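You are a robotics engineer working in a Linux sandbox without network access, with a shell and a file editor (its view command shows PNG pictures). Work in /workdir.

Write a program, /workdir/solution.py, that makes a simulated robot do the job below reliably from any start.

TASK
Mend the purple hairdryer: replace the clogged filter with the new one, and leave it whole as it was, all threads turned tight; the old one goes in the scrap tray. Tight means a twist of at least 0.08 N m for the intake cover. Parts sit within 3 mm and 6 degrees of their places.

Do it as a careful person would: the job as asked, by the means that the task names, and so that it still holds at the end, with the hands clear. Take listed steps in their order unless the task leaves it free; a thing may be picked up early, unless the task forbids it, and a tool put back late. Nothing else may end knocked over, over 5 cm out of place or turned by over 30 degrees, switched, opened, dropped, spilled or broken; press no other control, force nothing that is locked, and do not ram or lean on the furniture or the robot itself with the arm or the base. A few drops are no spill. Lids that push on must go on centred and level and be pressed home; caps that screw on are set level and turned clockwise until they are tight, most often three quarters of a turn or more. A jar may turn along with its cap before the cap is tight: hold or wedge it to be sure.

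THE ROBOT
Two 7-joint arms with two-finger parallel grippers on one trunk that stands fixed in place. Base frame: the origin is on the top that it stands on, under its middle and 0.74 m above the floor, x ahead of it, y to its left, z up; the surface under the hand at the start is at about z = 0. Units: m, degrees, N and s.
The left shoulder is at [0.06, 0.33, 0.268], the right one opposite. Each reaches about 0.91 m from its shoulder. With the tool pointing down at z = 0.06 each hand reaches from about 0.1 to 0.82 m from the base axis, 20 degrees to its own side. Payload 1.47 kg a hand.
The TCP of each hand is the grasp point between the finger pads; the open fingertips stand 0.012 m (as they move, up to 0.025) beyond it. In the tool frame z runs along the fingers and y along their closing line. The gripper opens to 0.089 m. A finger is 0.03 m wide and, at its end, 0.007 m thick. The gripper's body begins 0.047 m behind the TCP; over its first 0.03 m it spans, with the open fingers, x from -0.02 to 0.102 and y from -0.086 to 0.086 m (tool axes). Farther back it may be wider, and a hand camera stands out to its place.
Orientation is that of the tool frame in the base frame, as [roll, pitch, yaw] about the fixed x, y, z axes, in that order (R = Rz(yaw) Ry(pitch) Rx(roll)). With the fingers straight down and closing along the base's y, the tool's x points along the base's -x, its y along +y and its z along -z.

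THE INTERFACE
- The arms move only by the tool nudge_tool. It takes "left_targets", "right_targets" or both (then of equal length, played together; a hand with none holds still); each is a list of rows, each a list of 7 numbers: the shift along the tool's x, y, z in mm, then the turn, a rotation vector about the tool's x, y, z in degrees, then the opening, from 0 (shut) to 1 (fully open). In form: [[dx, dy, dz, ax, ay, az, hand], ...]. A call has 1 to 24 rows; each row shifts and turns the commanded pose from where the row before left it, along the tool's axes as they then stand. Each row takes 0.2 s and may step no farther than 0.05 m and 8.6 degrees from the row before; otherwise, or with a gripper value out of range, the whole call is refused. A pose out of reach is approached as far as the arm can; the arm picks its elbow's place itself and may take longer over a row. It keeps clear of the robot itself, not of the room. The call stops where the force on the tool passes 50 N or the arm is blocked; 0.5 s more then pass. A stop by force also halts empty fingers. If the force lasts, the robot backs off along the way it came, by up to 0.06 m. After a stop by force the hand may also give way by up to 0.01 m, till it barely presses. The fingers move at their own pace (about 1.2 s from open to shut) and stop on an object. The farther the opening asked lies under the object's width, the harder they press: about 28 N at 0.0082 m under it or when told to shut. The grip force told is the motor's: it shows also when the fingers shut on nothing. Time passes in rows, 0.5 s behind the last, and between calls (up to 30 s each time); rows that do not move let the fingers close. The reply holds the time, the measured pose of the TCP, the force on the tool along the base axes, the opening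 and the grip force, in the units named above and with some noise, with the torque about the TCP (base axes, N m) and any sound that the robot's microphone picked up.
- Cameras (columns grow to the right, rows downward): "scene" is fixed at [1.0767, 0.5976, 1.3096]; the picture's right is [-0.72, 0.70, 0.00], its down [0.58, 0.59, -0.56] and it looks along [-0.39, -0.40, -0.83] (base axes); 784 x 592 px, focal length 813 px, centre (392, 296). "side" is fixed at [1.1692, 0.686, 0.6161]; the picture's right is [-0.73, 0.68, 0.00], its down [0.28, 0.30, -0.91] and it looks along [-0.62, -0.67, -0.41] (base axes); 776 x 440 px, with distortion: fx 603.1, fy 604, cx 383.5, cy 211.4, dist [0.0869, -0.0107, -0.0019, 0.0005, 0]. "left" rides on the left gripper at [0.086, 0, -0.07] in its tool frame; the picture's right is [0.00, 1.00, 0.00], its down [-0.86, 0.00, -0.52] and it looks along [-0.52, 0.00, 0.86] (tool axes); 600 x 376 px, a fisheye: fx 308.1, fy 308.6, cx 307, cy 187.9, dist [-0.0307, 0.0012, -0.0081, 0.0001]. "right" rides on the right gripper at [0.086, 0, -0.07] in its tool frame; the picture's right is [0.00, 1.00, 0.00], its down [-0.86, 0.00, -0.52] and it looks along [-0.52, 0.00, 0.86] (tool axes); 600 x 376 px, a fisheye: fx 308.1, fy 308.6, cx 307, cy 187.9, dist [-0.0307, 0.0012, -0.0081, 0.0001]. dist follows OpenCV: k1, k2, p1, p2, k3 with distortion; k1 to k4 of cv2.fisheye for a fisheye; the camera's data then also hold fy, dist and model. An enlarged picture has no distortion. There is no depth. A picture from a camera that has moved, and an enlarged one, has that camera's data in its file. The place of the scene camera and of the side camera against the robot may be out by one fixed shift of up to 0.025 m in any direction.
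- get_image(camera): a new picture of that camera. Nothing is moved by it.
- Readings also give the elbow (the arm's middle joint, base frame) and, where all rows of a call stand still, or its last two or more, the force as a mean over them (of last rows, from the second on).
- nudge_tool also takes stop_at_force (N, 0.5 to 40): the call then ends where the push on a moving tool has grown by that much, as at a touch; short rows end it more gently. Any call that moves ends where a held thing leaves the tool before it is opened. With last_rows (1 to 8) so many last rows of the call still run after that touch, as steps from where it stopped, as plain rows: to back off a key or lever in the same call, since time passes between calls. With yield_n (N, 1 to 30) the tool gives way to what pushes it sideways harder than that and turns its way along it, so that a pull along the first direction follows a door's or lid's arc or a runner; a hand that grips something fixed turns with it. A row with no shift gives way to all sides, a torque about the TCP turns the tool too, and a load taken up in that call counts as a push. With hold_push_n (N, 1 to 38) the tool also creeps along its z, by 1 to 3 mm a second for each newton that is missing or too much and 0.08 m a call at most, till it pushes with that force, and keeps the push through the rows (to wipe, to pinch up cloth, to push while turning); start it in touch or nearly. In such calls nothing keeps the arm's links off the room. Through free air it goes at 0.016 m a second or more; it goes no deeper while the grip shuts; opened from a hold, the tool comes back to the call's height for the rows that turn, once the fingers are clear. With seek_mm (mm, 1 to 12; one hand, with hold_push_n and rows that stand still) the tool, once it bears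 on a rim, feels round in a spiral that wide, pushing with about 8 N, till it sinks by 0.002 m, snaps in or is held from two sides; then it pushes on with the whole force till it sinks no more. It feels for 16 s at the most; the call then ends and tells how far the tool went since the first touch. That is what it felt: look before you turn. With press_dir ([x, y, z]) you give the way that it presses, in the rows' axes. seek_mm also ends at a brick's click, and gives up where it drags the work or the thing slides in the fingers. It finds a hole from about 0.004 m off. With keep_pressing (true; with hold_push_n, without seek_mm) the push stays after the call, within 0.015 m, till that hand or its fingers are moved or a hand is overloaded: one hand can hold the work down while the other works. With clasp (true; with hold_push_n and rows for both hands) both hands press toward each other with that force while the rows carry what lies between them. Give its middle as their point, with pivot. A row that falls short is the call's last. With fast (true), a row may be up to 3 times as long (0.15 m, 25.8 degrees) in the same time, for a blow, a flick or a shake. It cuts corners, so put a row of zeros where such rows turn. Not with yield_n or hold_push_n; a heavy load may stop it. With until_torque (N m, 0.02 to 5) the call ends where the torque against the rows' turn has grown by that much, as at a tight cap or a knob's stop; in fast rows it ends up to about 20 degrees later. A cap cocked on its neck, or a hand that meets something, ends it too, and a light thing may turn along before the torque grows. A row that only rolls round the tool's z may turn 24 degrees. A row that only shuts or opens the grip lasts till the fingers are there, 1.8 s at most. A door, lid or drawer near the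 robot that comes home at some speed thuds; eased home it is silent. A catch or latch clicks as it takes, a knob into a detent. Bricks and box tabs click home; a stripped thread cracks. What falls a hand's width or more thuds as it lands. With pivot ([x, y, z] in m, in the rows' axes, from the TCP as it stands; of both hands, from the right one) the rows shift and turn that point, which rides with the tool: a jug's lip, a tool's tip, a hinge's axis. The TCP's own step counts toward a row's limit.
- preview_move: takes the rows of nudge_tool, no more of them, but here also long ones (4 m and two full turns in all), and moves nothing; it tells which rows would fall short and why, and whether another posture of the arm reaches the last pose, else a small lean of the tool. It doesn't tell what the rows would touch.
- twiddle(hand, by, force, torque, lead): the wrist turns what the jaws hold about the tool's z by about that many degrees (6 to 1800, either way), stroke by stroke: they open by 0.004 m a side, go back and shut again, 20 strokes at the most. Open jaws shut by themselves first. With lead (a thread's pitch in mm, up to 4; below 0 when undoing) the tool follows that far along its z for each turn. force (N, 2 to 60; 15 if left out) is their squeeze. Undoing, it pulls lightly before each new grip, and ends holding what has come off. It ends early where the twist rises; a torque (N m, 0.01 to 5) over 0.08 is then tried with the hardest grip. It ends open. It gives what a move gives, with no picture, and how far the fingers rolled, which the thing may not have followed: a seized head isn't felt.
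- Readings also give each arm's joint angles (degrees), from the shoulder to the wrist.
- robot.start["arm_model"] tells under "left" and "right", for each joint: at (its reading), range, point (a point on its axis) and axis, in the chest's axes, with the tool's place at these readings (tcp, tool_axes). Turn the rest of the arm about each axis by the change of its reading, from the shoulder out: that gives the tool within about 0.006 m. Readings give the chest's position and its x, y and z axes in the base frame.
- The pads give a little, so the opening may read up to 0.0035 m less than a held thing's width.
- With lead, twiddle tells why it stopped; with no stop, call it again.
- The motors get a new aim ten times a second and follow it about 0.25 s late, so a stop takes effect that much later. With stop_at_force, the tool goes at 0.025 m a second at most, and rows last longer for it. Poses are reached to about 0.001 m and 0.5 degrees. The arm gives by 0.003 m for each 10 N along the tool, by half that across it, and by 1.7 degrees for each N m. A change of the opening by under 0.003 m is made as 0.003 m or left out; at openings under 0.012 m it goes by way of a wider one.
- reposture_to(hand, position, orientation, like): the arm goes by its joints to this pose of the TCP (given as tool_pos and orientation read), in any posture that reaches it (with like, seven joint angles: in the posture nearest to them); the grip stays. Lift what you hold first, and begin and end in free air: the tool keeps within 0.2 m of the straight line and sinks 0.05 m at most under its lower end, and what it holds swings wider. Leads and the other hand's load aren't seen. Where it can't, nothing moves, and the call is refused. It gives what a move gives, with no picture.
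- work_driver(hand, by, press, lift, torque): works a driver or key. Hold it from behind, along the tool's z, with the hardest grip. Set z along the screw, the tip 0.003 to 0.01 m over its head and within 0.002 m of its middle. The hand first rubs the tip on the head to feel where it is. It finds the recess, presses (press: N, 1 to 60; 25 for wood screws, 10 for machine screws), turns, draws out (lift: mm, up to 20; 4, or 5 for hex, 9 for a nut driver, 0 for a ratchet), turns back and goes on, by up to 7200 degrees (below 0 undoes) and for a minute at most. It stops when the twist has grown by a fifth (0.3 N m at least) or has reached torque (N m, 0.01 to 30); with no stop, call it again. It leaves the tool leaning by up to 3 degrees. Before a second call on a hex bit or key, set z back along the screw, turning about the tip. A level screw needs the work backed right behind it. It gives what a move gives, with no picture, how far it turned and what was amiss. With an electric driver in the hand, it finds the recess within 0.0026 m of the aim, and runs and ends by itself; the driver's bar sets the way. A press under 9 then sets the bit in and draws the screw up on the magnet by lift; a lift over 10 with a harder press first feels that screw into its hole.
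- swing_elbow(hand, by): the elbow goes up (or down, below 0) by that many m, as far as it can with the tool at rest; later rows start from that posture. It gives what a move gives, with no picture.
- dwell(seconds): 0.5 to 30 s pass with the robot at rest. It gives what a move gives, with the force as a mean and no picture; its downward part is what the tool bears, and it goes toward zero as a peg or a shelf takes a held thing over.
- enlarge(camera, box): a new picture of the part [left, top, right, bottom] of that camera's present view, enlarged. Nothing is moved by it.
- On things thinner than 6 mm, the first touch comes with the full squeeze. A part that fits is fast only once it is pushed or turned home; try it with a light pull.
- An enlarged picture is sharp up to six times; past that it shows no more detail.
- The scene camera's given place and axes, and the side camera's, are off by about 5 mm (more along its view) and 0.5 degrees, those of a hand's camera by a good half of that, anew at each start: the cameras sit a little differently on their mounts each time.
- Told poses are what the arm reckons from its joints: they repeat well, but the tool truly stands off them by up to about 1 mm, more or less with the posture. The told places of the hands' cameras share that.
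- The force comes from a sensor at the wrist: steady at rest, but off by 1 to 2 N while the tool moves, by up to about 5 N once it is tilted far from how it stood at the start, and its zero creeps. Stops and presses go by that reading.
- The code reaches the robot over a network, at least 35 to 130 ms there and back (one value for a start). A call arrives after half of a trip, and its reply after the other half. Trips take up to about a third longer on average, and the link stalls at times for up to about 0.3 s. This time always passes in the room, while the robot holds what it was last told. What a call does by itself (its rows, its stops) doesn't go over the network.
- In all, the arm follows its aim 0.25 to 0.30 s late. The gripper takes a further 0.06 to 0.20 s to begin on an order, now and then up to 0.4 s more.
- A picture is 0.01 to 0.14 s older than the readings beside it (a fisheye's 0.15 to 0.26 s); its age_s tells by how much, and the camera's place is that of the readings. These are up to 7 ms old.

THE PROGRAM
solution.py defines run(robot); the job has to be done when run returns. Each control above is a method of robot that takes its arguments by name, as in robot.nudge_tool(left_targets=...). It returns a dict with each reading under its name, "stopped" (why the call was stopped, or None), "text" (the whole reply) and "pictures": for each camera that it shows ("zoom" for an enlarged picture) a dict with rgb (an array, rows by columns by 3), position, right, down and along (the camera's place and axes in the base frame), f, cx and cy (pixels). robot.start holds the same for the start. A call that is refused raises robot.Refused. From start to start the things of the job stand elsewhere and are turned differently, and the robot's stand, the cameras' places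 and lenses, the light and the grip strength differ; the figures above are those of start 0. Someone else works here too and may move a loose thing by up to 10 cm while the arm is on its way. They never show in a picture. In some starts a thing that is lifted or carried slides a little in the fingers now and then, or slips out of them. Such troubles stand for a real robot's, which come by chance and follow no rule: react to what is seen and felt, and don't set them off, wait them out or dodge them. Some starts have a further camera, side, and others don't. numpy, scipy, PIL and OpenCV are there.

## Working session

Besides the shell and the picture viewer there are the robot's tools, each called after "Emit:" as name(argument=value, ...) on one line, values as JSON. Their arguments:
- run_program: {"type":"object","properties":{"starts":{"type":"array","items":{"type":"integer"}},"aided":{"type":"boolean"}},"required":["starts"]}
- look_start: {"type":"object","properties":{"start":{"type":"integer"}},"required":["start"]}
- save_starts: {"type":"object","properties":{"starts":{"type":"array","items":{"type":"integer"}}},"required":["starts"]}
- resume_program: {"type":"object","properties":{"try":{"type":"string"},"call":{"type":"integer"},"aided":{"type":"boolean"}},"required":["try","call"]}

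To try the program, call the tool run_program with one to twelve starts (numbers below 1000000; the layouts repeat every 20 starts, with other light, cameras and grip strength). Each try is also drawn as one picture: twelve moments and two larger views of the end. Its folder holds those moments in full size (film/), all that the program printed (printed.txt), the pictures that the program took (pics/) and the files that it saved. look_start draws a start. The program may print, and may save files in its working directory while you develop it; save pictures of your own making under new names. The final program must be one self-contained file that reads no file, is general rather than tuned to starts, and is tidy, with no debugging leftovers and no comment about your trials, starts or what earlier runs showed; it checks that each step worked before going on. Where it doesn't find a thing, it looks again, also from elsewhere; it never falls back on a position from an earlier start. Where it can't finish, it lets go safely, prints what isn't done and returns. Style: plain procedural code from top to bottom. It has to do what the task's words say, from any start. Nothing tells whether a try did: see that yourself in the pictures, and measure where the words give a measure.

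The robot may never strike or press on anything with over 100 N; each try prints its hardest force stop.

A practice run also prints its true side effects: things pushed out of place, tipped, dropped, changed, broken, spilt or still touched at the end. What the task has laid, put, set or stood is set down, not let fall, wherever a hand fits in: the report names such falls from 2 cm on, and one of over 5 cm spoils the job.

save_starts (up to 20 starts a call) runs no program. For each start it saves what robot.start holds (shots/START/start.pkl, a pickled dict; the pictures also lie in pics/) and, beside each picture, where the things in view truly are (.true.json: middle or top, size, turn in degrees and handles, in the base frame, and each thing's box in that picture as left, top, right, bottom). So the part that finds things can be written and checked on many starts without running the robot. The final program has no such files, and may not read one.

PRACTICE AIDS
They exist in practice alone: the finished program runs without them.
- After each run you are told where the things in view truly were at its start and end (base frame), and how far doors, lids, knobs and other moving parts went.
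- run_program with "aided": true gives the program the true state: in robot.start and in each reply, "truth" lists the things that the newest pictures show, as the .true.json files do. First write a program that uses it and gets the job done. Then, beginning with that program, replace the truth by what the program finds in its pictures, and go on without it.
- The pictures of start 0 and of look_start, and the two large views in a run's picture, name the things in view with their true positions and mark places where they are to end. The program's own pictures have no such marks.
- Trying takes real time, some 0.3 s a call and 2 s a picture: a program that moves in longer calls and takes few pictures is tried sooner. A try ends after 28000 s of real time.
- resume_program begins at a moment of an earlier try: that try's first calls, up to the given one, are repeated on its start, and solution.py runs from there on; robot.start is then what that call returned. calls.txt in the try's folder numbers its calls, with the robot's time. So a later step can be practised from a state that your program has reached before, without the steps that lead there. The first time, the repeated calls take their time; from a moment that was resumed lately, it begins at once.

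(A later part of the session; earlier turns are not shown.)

```bash
cd /workdir && sed -n 1,420p src/e_job.py
```

```text
# ---------------------------------------------------------------- handling parts

def fingertip(width):
    """How far the fingertips stand beyond the TCP at an opening."""
    return float(np.interp(width, (0, 0.039, 0.046, 0.057, 0.089),
                           (0.025, 0.0243, 0.0235, 0.0215, 0.012)))


def grasp_pose(part, face, yaw, axis):
    """The pose in which the fingers, along axis, take a part by the upper end of its wall."""
    depth = part.depth if face.top[2] > 0.1 else min(part.depth, part.height - 0.0015)
    tips = face.top - depth * face.axis
    corner = 0.015 * np.linalg.norm(np.cross(axis, face.axis))
    return Pose(tips + 0.5 * corner * face.axis + fingertip(part.width) * axis, yaw, axis)


def plan_grasp(cell, part, face):
    """Picks a hand and a pose for gripping a part, or None; the hand leans only if it has to."""
    axis = face.axis if tilt(face.axis) > 4 else UP
    face = Face(face.top, axis)
    hands = sorted(hands_for(face.top, cell.intake), key=lambda hand: not (
        hand == cell.hand and 0.22 < apart(face.top, shoulder(hand)) < 0.68))
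    for angles in ((0,), (12, 24, 36)):
        for hand in hands:
            use_hand(cell, hand)
            yaws = yaws_at(cell, face.top) if angles == (0,) else [outward(hand, face.top)]
            poses = [grasp_pose(part, face, yaw, leaning) for yaw in yaws
                     for leaning in leaning_axes(cell, face.top, axis, angles)]
            pose = best_pose(cell, part, poses, part.width + 0.025)
            if pose:
                return pose
    return None


def measure_again(cell, part, half):
    face = measure(cell, part, cell.seen[part], half)
    if not face:
        raise Setback(f"the {part.name} is no longer where it was")
    cell.seen[part] = face
    return face


def hover_over(cell, part):
    """Measures a part from close above, where its tilt shows well; returns a pose to grip it."""
    for _ in range(3):
        planned = cell.seen[part]
        pose = plan_grasp(cell, part, planned)
        if not pose:
            rescue(cell, part)
            raise Setback(f"the {part.name} stood where it is hard to get at")
        cell.opening = min(part.width + 0.025, FULL_OPENING)
        travel(cell, shifted(pose, 0.045 * pose.axis))
        if np.linalg.norm(measure_again(cell, part, 0.015).axis - planned.axis) < 0.07:
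            break
    return grasp_pose(part, cell.seen[part], pose.yaw, pose.axis)


def reach_around(cell, part):
    """Brings the open fingers down on both sides of a part; returns its face in their frame."""
    pose = hover_over(cell, part)
    move(cell, shifted(pose, 0.025 * pose.axis))
    if move(cell, pose, stride=0.003, touch=4):
        raise Setback(f"the fingers met something on their way to the {part.name}")
    call(cell, "dwell", seconds=0.5)
    pose = grasp_pose(part, measure_again(cell, part, 0.008), pose.yaw, pose.axis)
    settle(cell, pose, touch=5)
    face = cell.seen[part]
    return in_tool_frame(pose, Face(face.top, face.axis if tilt(face.axis) > 4 else UP))


def check_grip(cell, part):
    if not gripping(cell) or abs(reading(cell, "gripper_width") - part.width) > 0.004:
        raise Setback(f"the fingers do not hold the {part.name}")


def in_tool_frame(pose, face):
    back = rotation(pose).inv()
    return Face(back.apply(face.top - pose.position), back.apply(face.axis))


def in_base_frame(pose, face):
    turn = rotation(pose)
    return Face(pose.position + turn.apply(face.top), turn.apply(face.axis))


def grasp(cell, part, grip):
    """Shuts the fingers on a part that is between them, as grip tells."""
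    set_opening(cell, part.width - 0.005)
    check_grip(cell, part)
    cell.held, cell.grip = part, grip


def lift(cell, part, grip):
    grasp(cell, part, grip)
    if in_dryer(cell, cell.seen[part]):
        now = tool_pose(cell)
        if move(cell, shifted(now, (part.entry + 0.003) * UP), stride=0.002, touch=4):
            move(cell, now, stride=0.002, touch=6)
            let_go(cell, part)
            raise Setback(f"the {part.name} sits so tight that the dryer would come up with it")
    back_out(cell)


def pick_up(cell, part):
    lift(cell, part, reach_around(cell, part))


def measure_held(cell, part, exact):
    """The face of the held part, in the frame of the tool.

    If it cannot be made out and need not be exact, it is taken to sit as it was gripped.
    """
    check_grip(cell, part)
    pose = tool_pose(cell)
    guess = in_base_frame(pose, cell.grip)
    face = measure(cell, part, guess, 0.012) if part.ring else None
    if face:
        axis = face.axis if np.linalg.norm(face.axis - guess.axis) > 0.03 else guess.axis
        cell.grip = in_tool_frame(pose, Face(face.top, axis))
    elif exact:
        put_down(cell, part)
        raise Setback(f"the {part.name} was not seen well between the fingers")
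    return cell.grip


def pose_for(held, target, yaw):
    """The pose of the hand that brings the held face onto a target face."""
    turn = rotation(Pose(None, yaw, UP))
    turn = lean_to(target.axis) * lean_to(turn.apply(held.axis)).inv() * turn
    return pose_of(target.top - turn.apply(held.top), turn, yaw)


def let_go(cell, part):
    """Opens the fingers where they are, and draws the hand back."""
    set_opening(cell, part.width + 0.014)
    cell.held = None
    back_out(cell)


def lower_onto(cell, part, target, gap, depth, leans=(0,), force=3):
    """Carries the held part to gap above a target, and lowers it till it bears on something.

    Returns how far above the target that is, or None if it is still free at depth below.
    """
    exact = in_dryer(cell, target)
    held = measure_held(cell, part, exact)
    for axis in leaning_axes(cell, target.top, UP, leans):
        poses = [pose_for(held, Face(target.top, axis), yaw) for yaw in yaws_at(cell, target.top)]
        pose = best_pose(cell, part, poses, part.width + 0.014)
        if pose:
            break
    else:
        raise Setback(f"the {cell.hand} hand does not reach the place for the {part.name}")
    cell.seen[PARTS[part.name]] = target
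    travel(cell, shifted(pose, gap * UP))
    pose = pose_for(measure_held(cell, part, exact), Face(target.top, axis), pose.yaw)
    settle(cell, shifted(pose, gap * UP), touch=3)
    if not move(cell, shifted(pose, -depth * UP), stride=0.0012, touch=force):
        return None
    return tool_pose(cell).position[2] - pose.position[2]


def lower_onto_table(cell, part):
    """Lowers the held part where the table is free; returns how far above it the part bears."""
    target = Face(free_spot(cell, part) + part.height * UP, UP)
    height = lower_onto(cell, part, target, 0.026, 0.012, (0, 10))
    if height is None:
        raise Setback(f"the {part.name} did not come to rest on the table")
    return height


def put_down(cell, part):
    lower_onto_table(cell, part)
    let_go(cell, part)


def empty_hands(cell):
    """Sets down what either hand holds."""
    if cell.held:
        put_down(cell, cell.held)
    if cell.idle.held:
        park(cell)
        switch_hands(cell)
        put_down(cell, cell.held)


def holding(cell, part):
    """Whether the working hand holds a part. Whatever else is held is set down first."""
    if cell.idle.held or cell.held is not part:
        empty_hands(cell)
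    return cell.held is part


def meet(cell, part, face):
    """Holds out a part for the other hand, which grips it and becomes the working one.

    The face to be gripped is given in the tool's frame. The second hand comes level from
    its own side, with its fingers across those of the first.
    """
    side, way = SIDE[cell.hand], 1 if face.axis[0] > -0.6 else -1
    lean = min(np.arctan2(face.axis[2], way * face.axis[0]), np.pi / 2)
    pose = Pose(np.zeros(3), -90 * side * way, np.array([0, side * np.sin(lean), np.cos(lean)]))
    pose = shifted(pose, MEETING_POINT - in_base_frame(pose, face).top)
    back_out(cell)
    come_level(cell, pose)
    check_grip(cell, cell.held)
    face = in_base_frame(tool_pose(cell), face)
    switch_hands(cell)
    cell.opening = min(part.width + 0.025, FULL_OPENING)
    pose = grasp_pose(part, face, 0, face.axis)
    come_level(cell, shifted(pose, 0.03 * pose.axis))
    if move(cell, pose, stride=0.003, touch=5):
        raise Setback(f"the fingers met something on their way to the {part.name}")
    grasp(cell, part, in_tool_frame(tool_pose(cell), face))


def pull_apart(cell):
    """Has the other hand draw the old filter out of the screen that is held."""
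    top, axis = cell.grip
    set_opening(cell, SCREEN.width - 0.01)
    meet(cell, OLD_FILTER, Face(top - (SCREEN.seat - FAN_HUB.seat) * axis, -axis))
    now = tool_pose(cell)
    if move(cell, shifted(now, 0.02 * now.axis), stride=0.002, touch=12):
        let_go(cell, OLD_FILTER)
        raise Setback("the old filter does not come out of the screen")
    park(cell)
    switch_hands(cell)
    back_out(cell)


def hand_over(cell, part, offered, face):
    """Passes what is held to the other hand, which grips it as a part by the offered face.

    Both faces are given in the tool's frame; the second is returned in that of the new hand.
    """
    meet(cell, part, offered)
    taker = tool_pose(cell)
    switch_hands(cell)
    giver = tool_pose(cell)
    set_opening(cell, cell.opening + 0.025)
    cell.held = None
    move(cell, shifted(giver, 0.05 * giver.axis))
    park(cell)
    switch_hands(cell)
    back_out(cell)
    return in_tool_frame(taker, in_base_frame(giver, face))


def stand_in(part, **changes):
    """What a hand is taken to hold that has a part by anything but its top."""
    return part._replace(ring=0, **changes)


def set_right(cell, part, face):
    """Passes a fallen part, held by its wall, from hand to hand till it is held by its top."""
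    body, foot = fallen_body(part), OLD_FILTER if part is SCREEN else part
    by_foot = stand_in(part, width=foot.width, height=body.height, depth=foot.depth)
    while cell.held is not part:
        offered = max(face, foot_of(body, face), key=lambda end: end.axis @ [-0.35, 0, 1])
        face = hand_over(cell, part if offered is face or part.collar else by_foot, offered, face)


def width_between(body, face, pose):
    """How wide a body is between the fingers: they take a lying one by its wall or its ends."""
    return body.height if abs(in_tool_frame(pose, face).axis[1]) > 0.7 else body.width


def plan_rescue(cell, part, body, face):
    """Picks a hand and a pose for taking a part on the table by its middle, however it lies.

    The hand leans only if it has to, and a lying part is taken by its wall rather than its ends.
    """
    middle, choices = middle_of(body, face), [range(0, 360, 30)]
    if lying(face):
        choices = [180], [0], [90, 270], [160, 200, -20, 20], [70, 110, 250, 290]
    for leans, turns, hand in product(([0], [-33, 33]), choices, hands_for(middle)):
        use_hand(cell, hand)
        away, poses = outward(hand, middle), []
        for lean, turn in product(leans, turns):
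            yaw = away + wrap(bearing(face.axis) + turn - away)
            axis = unit(UP - np.tan(np.radians(lean)) * level_way(yaw))
            poses.append(Pose(middle + 0.008 * axis, yaw, axis))
        pose = best_pose(cell, part, poses, width_between(body, face, poses[0]) + 0.02)
        if pose:
            return pose
    raise Stuck(f"neither hand reaches the {part.name}")


def rescue(cell, part):
    """Takes up a part that has fallen over or is hard to get at, feeling for the table under it."""
    face = cell.seen[part]
    if in_dryer(cell, face):
        raise Stuck(f"neither hand reaches the {part.name}")
    body = fallen_body(part) if fallen(face) else part
    pose = plan_rescue(cell, part, body, face)
    middle, width = middle_of(body, face), width_between(body, face, pose)
    cell.opening = width + 0.02
    travel(cell, shifted(pose, 0.1 * pose.axis))
    move(cell, shifted(pose, -0.02 * pose.axis), stride=0.002, touch=4)
    now = tool_pose(cell)
    corners = [[side, 0, fingertip(cell.opening)] for side in (-0.015, 0.015)]
    floor = now.position[2] + rotation(now).apply(corners)[:, 2].min()
    if floor > 0.022:
        raise Setback(f"the fingers met something on their way to the {part.name}")
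    move(cell, shifted(now, (fingertip(width) - fingertip(cell.opening) + 0.003) * pose.axis))
    middle[2] += floor - TABLE_HEIGHT if fallen(face) else 0
    middle, axis = np.array(in_tool_frame(tool_pose(cell), Face(middle, face.axis))) * [1, 0, 1]
    grasp(cell, stand_in(part, width=width, height=body.width),
          Face(middle - body.width / 2 * UP, -UP))
    back_out(cell)
    if fallen(face) and width == body.width:
        set_right(cell, part, Face(middle + body.height / 2 * unit(axis), unit(axis)))


def check_upright(cell, part):
    if fallen(cell.seen[part]):
        rescue(cell, part)
        raise Setback(f"the {part.name} had fallen over")


# ---------------------------------------------------------------- the steps of the job
# Each step looks at how things stand. It returns True if its aim is reached; otherwise it acts
# once and is called again.

def seat(cell, part):
    return Face(cell.intake + part.seat * UP, UP)


def unscrew(cell):
    """Turns the cover off its thread, and lifts it."""
    grip = reach_around(cell, COVER)
    for _ in range(3):
        reply = call(cell, "twiddle", hand=cell.hand, by=-1080, lead=-2, force=15)
        if "come off" in reply["text"]:
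            lift(cell, COVER, grip)
            return
    raise Setback("the cover has not come off")


def take_off(cell, part):
    """Gets the cover or the screen off the dryer and onto the table, with nothing under it."""
    if not holding(cell, part):
        face = locate(cell, part)
        check_upright(cell, part)
        if face.top[2] < part.height + 0.014:
            return True
        if part is COVER and in_dryer(cell, face):
            unscrew(cell)
        else:
            pick_up(cell, part)
    if lower_onto_table(cell, part) > 0.009 and part is SCREEN:
        pull_apart(cell)
    else:
        let_go(cell, part)
    return False


def scrap(cell, part):
    """Gets the old filter into the scrap tray."""
    if not holding(cell, part):
        middle = middle_of(part, locate(cell, part))
        if middle[2] < 0.028 and apart(middle, locate_tray(cell)) < 0.04:
            return True
        check_upright(cell, part)
        use_hand(cell, hands_for(middle, cell.tray)[0])
        pick_up(cell, part)
    target = Face(np.array([*locate_tray(cell)[:2], 0.004 + part.height]), UP)
    if holding(cell, part):
        height = lower_onto(cell, part, target, TRAY_HEIGHT + 0.006, 0.008, (0, 8, 16))
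        if height is None or height > 0.01:
            raise Setback("the old filter did not come to rest in the tray")
        let_go(cell, part)
    return False


def find_intake(cell, below, slack):
    """Notes where the open dryer stands, by its uppermost part, if that is off by over slack."""
    guess = seat(cell, below)
    picture = close_up(cell, guess.top, 0.045)
    face = picture and fit_face(picture, below, guess, 0.02, sunk=True).face
    if not face or abs(face.top[2] - guess.top[2]) > 0.012:
        raise Setback(f"the {below.name} is not seen in the dryer")
    top = at_height(picture, face, guess.top[2]).top
    if apart(top, cell.intake) > slack:
        cell.intake = top - below.seat * UP


def press_home(cell, part):
    """Presses a part that has entered its seat down, harder only if it has to be."""
    for force in (15, 25, 36):
        above = feel_height(cell, seat(cell, part).top, force) - seat(cell, part).top[2]
        if above < 0.001:
            break
    if abs(above) > 0.0025:
        raise Setback(f"the {part.name} is felt {1000 * above:.0f} mm above its seat")
    cell.opening = FULL_OPENING
    move(cell, shifted(tool_pose(cell), 0.005 * UP))
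    if part is NEW_FILTER:
        find_intake(cell, part, 0)


def insert(cell, part):
    """Lowers the held part into its seat; if it catches on a rim, tries a little to each side."""
    for way in [(0, 0), *circle(6)[[0, 3, 1, 4, 2, 5]]]:
        target = Face(seat(cell, part).top + 0.0012 * np.array([*way, 0]), UP)
        height = lower_onto(cell, part, target, part.entry + 0.004, 0.002,
                            force=9 if part is NEW_FILTER else 4)
        if height is None or height < part.past:
            let_go(cell, part)
            return
        move(cell, shifted(tool_pose(cell), (part.entry + 0.004 - height) * UP), stride=0.005)
    raise Setback(f"the {part.name} keeps catching above its seat")


def sits_in_seat(cell, part):
    """Whether a part on the dryer has entered its seat; the filter and the screen go home."""
    hover_over(cell, part)
    face = cell.seen[part]
```

```bash
cd /workdir && sed -n 420,540p src/e_job.py; cat src/z_dev.py e0.py e1.py e2.py e3.py ed.py
```

```text
    face = cell.seen[part]
    above, slant = face.top[2] - seat(cell, part).top[2], tilt(face.axis)
    if apart(face.top, cell.intake) > 0.006:
        return False
    if part is COVER:
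        return slant < 4 and above < part.past
    if slant > 15 or above > part.entry:
        return False
    if part is NEW_FILTER or slant > 4 or above > 0.002:
        press_home(cell, part)
    return True


def put_on(cell, part, below):
    """Gets a part into its seat in the dryer, on top of the part below."""
    if not holding(cell, part):
        if in_dryer(cell, locate(cell, part)) and sits_in_seat(cell, part):
            return True
        check_upright(cell, part)
        pick_up(cell, part)
    look_down_on(cell, cell.intake)
    find_intake(cell, below, 0 if below is FAN_HUB else 0.003)
    insert(cell, part)
    return False


def screw_on(cell):
    """Gets the cover onto its thread and turns it tight; if it jams too high, off again."""
    if not put_on(cell, COVER, SCREEN):
        return False
    reach_around(cell, COVER)
    for _ in range(3):
        reply = call(cell, "twiddle", hand=cell.hand, by=1080, lead=2, force=15,
                     torque=TIGHT_TORQUE)
        if "stopped:" in reply["text"]:
            break
    let_go(cell, COVER)
    above = feel_height(cell, locate(cell, COVER).top, 2) - cell.intake[2]
    if above > 0.0015:
        unscrew(cell)
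    return above <= 0.0015 and "rose to the torque asked for" in reply["text"]


def recover(cell):
    """Gets the hand clear after a setback, with the part if it still has a good hold on it."""
    if cell.held and not gripping(cell):
        cell.held = None
    if not cell.held:
        set_opening(cell, max(cell.opening, reading(cell, "gripper_width") + 0.01))
    back_out(cell)
    if wound_up(cell):
        park(cell)


def persist(cell, step, *arguments):
    """Repeats a step till it sees its aim reached; after many setbacks, with empty hands."""
    setbacks = recovered = 0
    for _ in range(16):
        try:
            if recovered < setbacks:
                recover(cell)
                recovered = setbacks
                if setbacks % 4 == 0:
                    empty_hands(cell)
            if step(cell, *arguments):
                return
        except Setback as setback:
            print(f"  trying again: {setback}")
            setbacks += 1
    raise Stuck("too many attempts have failed")


def find_things(cell):
    """Parks the hands, and finds the dryer, the new filter and the tray."""
    cell.first_overview = overview(cell)
    cell.seen[COVER] = search(cell, COVER, DRYER_HEIGHT)
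    for hand in reversed(hands_for(cell.seen[COVER].top)):
        persist(cell, get_bearings, hand)
    locate(cell, NEW_FILTER)
    locate_tray(cell)
    for part in (SCREEN, OLD_FILTER):
        cell.seen[part] = seat(cell, part)
    return True


def give_up(cell):
    """Sets down what the hands hold, and takes them away."""
    for _ in range(4):
        try:
            recover(cell)
            empty_hands(cell)
            park(cell)
            return
        except (Setback, Stuck, cell.robot.Refused) as trouble:
            print(f"  while letting go: {trouble}")


def run(robot):
    cell = SimpleNamespace(
        robot=robot, readings=dict(robot.start),
        hand="left", opening=FULL_OPENING, held=None, grip=None,
        idle=Hold(FULL_OPENING, None, None), mount_error={hand: np.zeros(6) for hand in SIDE},
        seen={}, first_overview=None, survey=[], intake=None, handle=None, tray=None)
    steps = [("find the dryer, the new filter and the tray", find_things),
             ("unscrew the intake cover", take_off, COVER),
             ("lift off the lint screen", take_off, SCREEN),
             ("lay the clogged filter in the scrap tray", scrap, OLD_FILTER),
             ("put in the new filter", put_on, NEW_FILTER, FAN_HUB),
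             ("put back the lint screen", put_on, SCREEN, NEW_FILTER),
             ("screw the intake cover on tight", screw_on)]
    for number, (name, *step) in enumerate(steps):
        try:
            persist(cell, *step)
        except (Stuck, robot.Refused) as trouble:
            print(f"Stopped, because {trouble}.")
            give_up(cell)
            print("Not done: " + "; ".join(entry[0] for entry in steps[number:]))
            return
        print(f"Done: {name}")
    park(cell)


# ---- development hooks
import pickle as _pk, time as _tm
np.set_printoptions(precision=1, suppress=True, linewidth=200)
_LAST = {}; _T = {}; _N = [0]; _FITS = []; _NOW = [0]
class _Spy:
    def __init__(s, r): s._r = r; s.start = r.start; s.Refused = r.Refused; _note(r.start)
    def __getattr__(s, n):
        f = getattr(s._r, n)
        def g(**k):
            old = _LAST.get(k.get('hand')); r = f(**k); _N[0] += 1
            for h in SIDE:
                if h+'_elbow' in r: _LAST[h] = ([round(q) for q in r[h+'_joint angles']], r[h+'_elbow'][2])
            if n == 'reposture_to': print('    REPOSTURE', _N[0], k['hand'], old, '->', _LAST[k['hand']], r['stopped'])
            pass; _note(r); _NOW[0] = r.get('time_s', _NOW[0])
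            if n == 'twiddle' or (n in ('nudge_tool', 'dwell') and (r['stopped'] or 'reach' in r['text'] or 'heard' in r['text'])):
                h = k.get('hand') or ('left' if 'left_targets' in k else 'right')
                print('    #', _N[0], n, h, r[h+'_tool_pos'], 'F', r[h+'_ft_force'], 'T', r[h+'_wrist_torque'], 'w', r[h+'_gripper_width'], *([[round(q) for q in r[h+'_joint angles']]] if 'reach' in r['text'] else []), [('TOUCH' if 'as much as was asked' in l else l[:230]) for l in r['text'].split('\n') if not l.startswith(('hardest', 'stops so', 'left', 'right', 'time_s', 'chest', 'truth'))])
            if n == 'preview_move' and 'every row' not in r['text']: print('    # preview', r['text'][:150].replace('\n', ' '))
            return r
        return g
def _note(r):
    t = r.get('truth')
    if t:
        for x in (t['things'] if isinstance(t, dict) else t): _T[x['name']] = dict(x, n=_N[0])
_fit = fit_face
def fit_face(picture, part, guess, half, sunk=False, hinge=None):
    t0 = _tm.process_time(); out = _fit(picture, part, guess, half, sunk, hinge); q, face, px = out
    x = _T.get('purple hairdryer' if part is FAN_HUB else part.name); tr = None; txt = ''
    if x and x['n'] == _N[0]:
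        tr = x; txt = f"T {[round(1000*v) for v in x['centre']]} tilt {x['tilt']}"
        if face and part is not FAN_HUB: txt += f" err {1000*(face.top-[*x['centre'][:2], x['foot_top_z'][1]])}"
    print('   ', _N[0], f'{_NOW[0]:.0f}s', part.name, face and f'{1000*face.top} tilt {tilt(face.axis):.1f} n {len(px)} q {q:.2f}', txt, f'{_tm.process_time()-t0:.1f}s')
    _FITS.append((_N[0], {k: v for k, v in picture.items() if k != 'rgb'}, part.name, tuple(guess), half, face and tuple(face), tr, dict(_T), sunk, hinge))
    return out
_ff = fit_fallen
def fit_fallen(picture, part, place, half):
    out = _ff(picture, part, place, half); x = _T.get(part.name)
    print('    fallen?', _N[0], part.name, out.face and f'FALLEN {1000*middle_of(fallen_body(part), out.face)} tilt {tilt(out.face.axis):.0f} az {bearing(out.face.axis):.0f} q {out.score:.2f}', x and x['n'] == _N[0] and (x['centre'], x['tilt']))
    return out
_cp = changed_places
def changed_places(before, after, known):
    out = _cp(before, after, known); print('    CHANGES', _N[0], [(1000*p[:2]).round().tolist() for p in out[:8]]); _pk.dump((before, after, known, dict(_T)), open(f'changes{_N[0]}.pkl', 'wb')); return out
_pr = plan_rescue
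def plan_rescue(cell, part, body, face):
    out = _pr(cell, part, body, face); print('    RESCUE', _N[0], cell.hand, 'axis', in_tool_frame(out, face).axis, 'lean', round(tilt(out.axis)), 'yaw', round(out.yaw - outward(cell.hand, face.top))); return out
_ho = hand_over
def hand_over(cell, part, offered, face):
    print('    HANDOVER', _N[0], cell.hand, 1000*offered.top, offered.axis); return _ho(cell, part, offered, face)
_gr = grasp
def grasp(cell, part, grip):
    try: _gr(cell, part, grip)
    finally:
        print('    grasped', _N[0], cell.hand, reading(cell, 'gripper_width'), reading(cell, 'ft_force'))
        if cell.idle.held: cell.robot.enlarge(camera='scene', box=[250, 60, 550, 320])
_cal = calibrate
def calibrate(cell):
    out = _cal(cell); e = cell.mount_error[cell.hand]
    print('    cal', cell.hand, 1000*out[0], 1000*e[:3], np.degrees(e[3:]), 'handle', bearing(handle_way(out[1], out[0])))
    return out
_low = lower_onto
_feel = feel_height
def feel_height(cell, top, force):
    out = _feel(cell, top, force); print('    felt', force, round(1000*out, 1), cell.intake is not None and round(1000*(out-cell.intake[2]), 1)); return out
_settle = settle
def settle(cell, pose, touch=None):
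    n = _N[0]; _settle(cell, pose, touch); print('    settled', _N[0]-n, 1000*rotation(pose).inv().apply(tool_pose(cell).position-pose.position))
_pull = pull_apart
def pull_apart(cell):
    print('    PULL APART', _N[0]); _pull(cell); print('    PULLED', _N[0])
def lower_onto(cell, part, target, *a, **k):
    out = _low(cell, part, target, *a, **k); print('    lowered', part.name, 1000*target.top, out and round(1000*out, 1)); return out
_park = park
def park(cell):
    a = [round(q) for q in reading(cell, 'joint angles')]; _park(cell); b = [round(q) for q in reading(cell, 'joint angles')]; a != b and print('    parked', cell.hand, a, b)
_run = run
def run(robot):
    try: _run(_Spy(robot)); print('\n' * 2500)
    finally:
        _pk.dump(_FITS, open('fits.pkl', 'wb'))
def mkcell(robot, hand, opening, held=None, cal={}):
    start=dict(robot.dwell(seconds=0.5)); start['pictures']={}
    for cam in ('scene','side','left','right'):
        try: start['pictures'][cam]=robot.get_image(camera=cam)['pictures'][cam]
        except robot.Refused: pass
    robot.start=start
    cell = SimpleNamespace(robot=robot, readings=dict(start), hand=hand, opening=opening, held=held, grip=None, idle=Hold(FULL_OPENING,None,None),
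        mount_error={h: np.r_[np.array(cal.get(h,[0]*6)[:3])/1000, np.radians(cal.get(h,[0]*6)[3:])] for h in SIDE}, seen={}, survey=[], intake=None, handle=None, tray=None)
    return cell
def state(cell, tag, names=('lint screen','clogged filter')):
    r=call(cell,'dwell',seconds=0.5); h=cell.hand
    cell.robot.enlarge(camera=h, box=[200,120,420,340])
    print('OFF',tag, 1000*tool_pose(cell).position, r[h+'_ft_force'], r[h+'_wrist_torque'], r[h+'_gripper_width'], r[h+'_grasp_force'], *[(_T[n]['centre'],_T[n]['tilt']) if n in _T and _T[n]['n']==_N[0] else None for n in names])
_SHOTS=[]
def views_of(cell, point, tag, yaws=(-120,-30,60,135), heights=(0.27,)):
    for h in heights:
      for d in yaws:
        p=Pose(np.array([*point[:2],h]), outward(cell.hand,point)+d, UP)
        if not reachable(cell, route(cell,p)): continue
        travel(cell,p); call(cell,'dwell',seconds=0.5)
        pic=close_up(cell,np.array(point),0.065)
        if pic: _SHOTS.append((tag,dict(pic),{k:v for k,v in _T.items() if v['n']==_N[0]}))
    _pk.dump(_SHOTS,open('shots.pkl','wb'))
CAL={102:dict(left=[.8,-1.7,2.4,0,.2,.2],right=[1,-2,1.2,.4,-.2,-.1]),17:dict(right=[3.2,2.3,4.3,.2,-.4,-.2],left=[-1.6,1.4,3.4,.1,.3,.2])}
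def truly(name):
    x=_T[name]; return Face(np.array([*x['centre'][:2],x['foot_top_z'][1]]),UP)
def topple(cell, part, spot, yaw=None, lean=88, z=0.075):
    """drop the held part from a level hand"""
    way=level_way(outward(cell.hand,spot)+(yaw or 0))
    axis=unit(np.cos(np.radians(lean))*UP-np.sin(np.radians(lean))*way)
    y=bearing(way)
    p=Pose(np.array([*spot[:2],z]),y,axis)
    move(cell,*route(cell,Pose(np.array([*spot[:2],0.27]),y,UP)), p._replace(position=p.position+0.12*UP), p)
    set_opening(cell,part.width+0.02); cell.held=None; call(cell,'dwell',seconds=1.0)
    move(cell,shifted(p,0.15*UP),Pose(np.array([*spot[:2],0.27]),y,UP))
    cell.robot.get_image(camera=cell.hand); cell.robot.get_image(camera='scene'); print('OFF toppled',_T[part.name])
def run(robot):
    rest_of_job(robot,17,'left',(0.5535,0.0645,0.1885),180,{COVER:(0.573,-0.068),SCREEN:(0.461,-0.116),OLD_FILTER:(0.44,0.03),NEW_FILTER:(0.694,0.079)},1)
# forced drops, to practise the recovery
_lift = lift; _reach = reach_around; _DROP = []; _RNG = [None]; _SHOVE = [False]
def lift(cell, part, grip):
    if part is SCREEN and _SHOVE[0]:
        _SHOVE[0] = False; now = tool_pose(cell); move(cell, shifted(now, rotation(now).apply([0, 0.0025, 0])))
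    _lift(cell, part, grip)
    if part.name in _DROP:
        _DROP.remove(part.name); rng = _RNG[0]
        side = SIDE[cell.hand]; p = Pose(np.array([rng.uniform(0.36, 0.52), rng.uniform(-0.12, 0.12), 0.3]), -90 * side, np.array([0., side, 0]))
        come_level(cell, p); o = cell.opening; set_opening(cell, part.width + 0.02); call(cell, 'dwell', seconds=3); set_opening(cell, o); back_out(cell)
        cell.robot.get_image(camera='scene'); print('    DROPPED', _N[0], part.name, *[(_T[n]['centre'], _T[n]['tilt'], _T[n]['n'] == _N[0]) for n in (part.name,)])
_run2 = run
def run(robot):
    _RNG[0] = rng = np.random.default_rng(int(robot.start['pictures']['scene']['rgb'].sum()) + SEED)
    _DROP[:] = MODES[rng.integers(len(MODES))]; _SHOVE[0] = 'lint screen' in _DROP; print('    MODE', _DROP)
    _run2(robot)
SEED = 0
MODES = [['clogged filter', 'new filter'], ['lint screen', 'new filter'], ['intake cover', 'clogged filter']]
def rest_of_job(robot, start, hand, intake, handle, seen, first):
    robot=_Spy(robot)
    cell=mkcell(robot,hand,FULL_OPENING,cal=CAL[start]); cell.intake=np.array(intake); cell.handle=level_way(handle)
    set_opening(cell,FULL_OPENING); back_out(cell)
    for d in (-135,-45,45,135):
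        move(cell,Pose(cell.intake+0.11*UP,outward(hand,cell.intake)+d,UP)); cell.survey.append(photograph(cell,hand))
    for p,xy in seen.items(): cell.seen[p]=Face(np.array([*xy,p.height+.008]),UP) if xy else seat(cell,p)
    cell.first_overview=overview(cell); locate_tray(cell)
    steps=[(take_off,SCREEN),(scrap,OLD_FILTER),(put_on,NEW_FILTER,FAN_HUB),(put_on,SCREEN,NEW_FILTER),(screw_on,)]
    for s in steps[first:]:
        try: persist(cell,*s); print('Done',s[0].__name__)
        except Stuck as e: print('Stopped',e); break
    print('\n'*2500)
def sub(p,a,b):
    p='/workdir/src/'+p; s=open(p).read(); assert s.count(a)==1,(p,s.count(a),a); open(p,'w').write(s.replace(a,b))
def redef(p,name,new):
    """replace the top-level function `name`"""
    import re
    p='/workdir/src/'+p; s=open(p).read()
    m=re.search(r'^def '+name+r'\(.*?(?=^\S|\Z)',s,re.S|re.M)
    m=re.search(r'^def '+name+r'\(.*?\n(?=\n\n\S|\n*\Z)',s,re.S|re.M); assert m,name
    open(p,'w').write(s[:m.start()]+new.strip('\n')+'\n'+s[m.end():])
```

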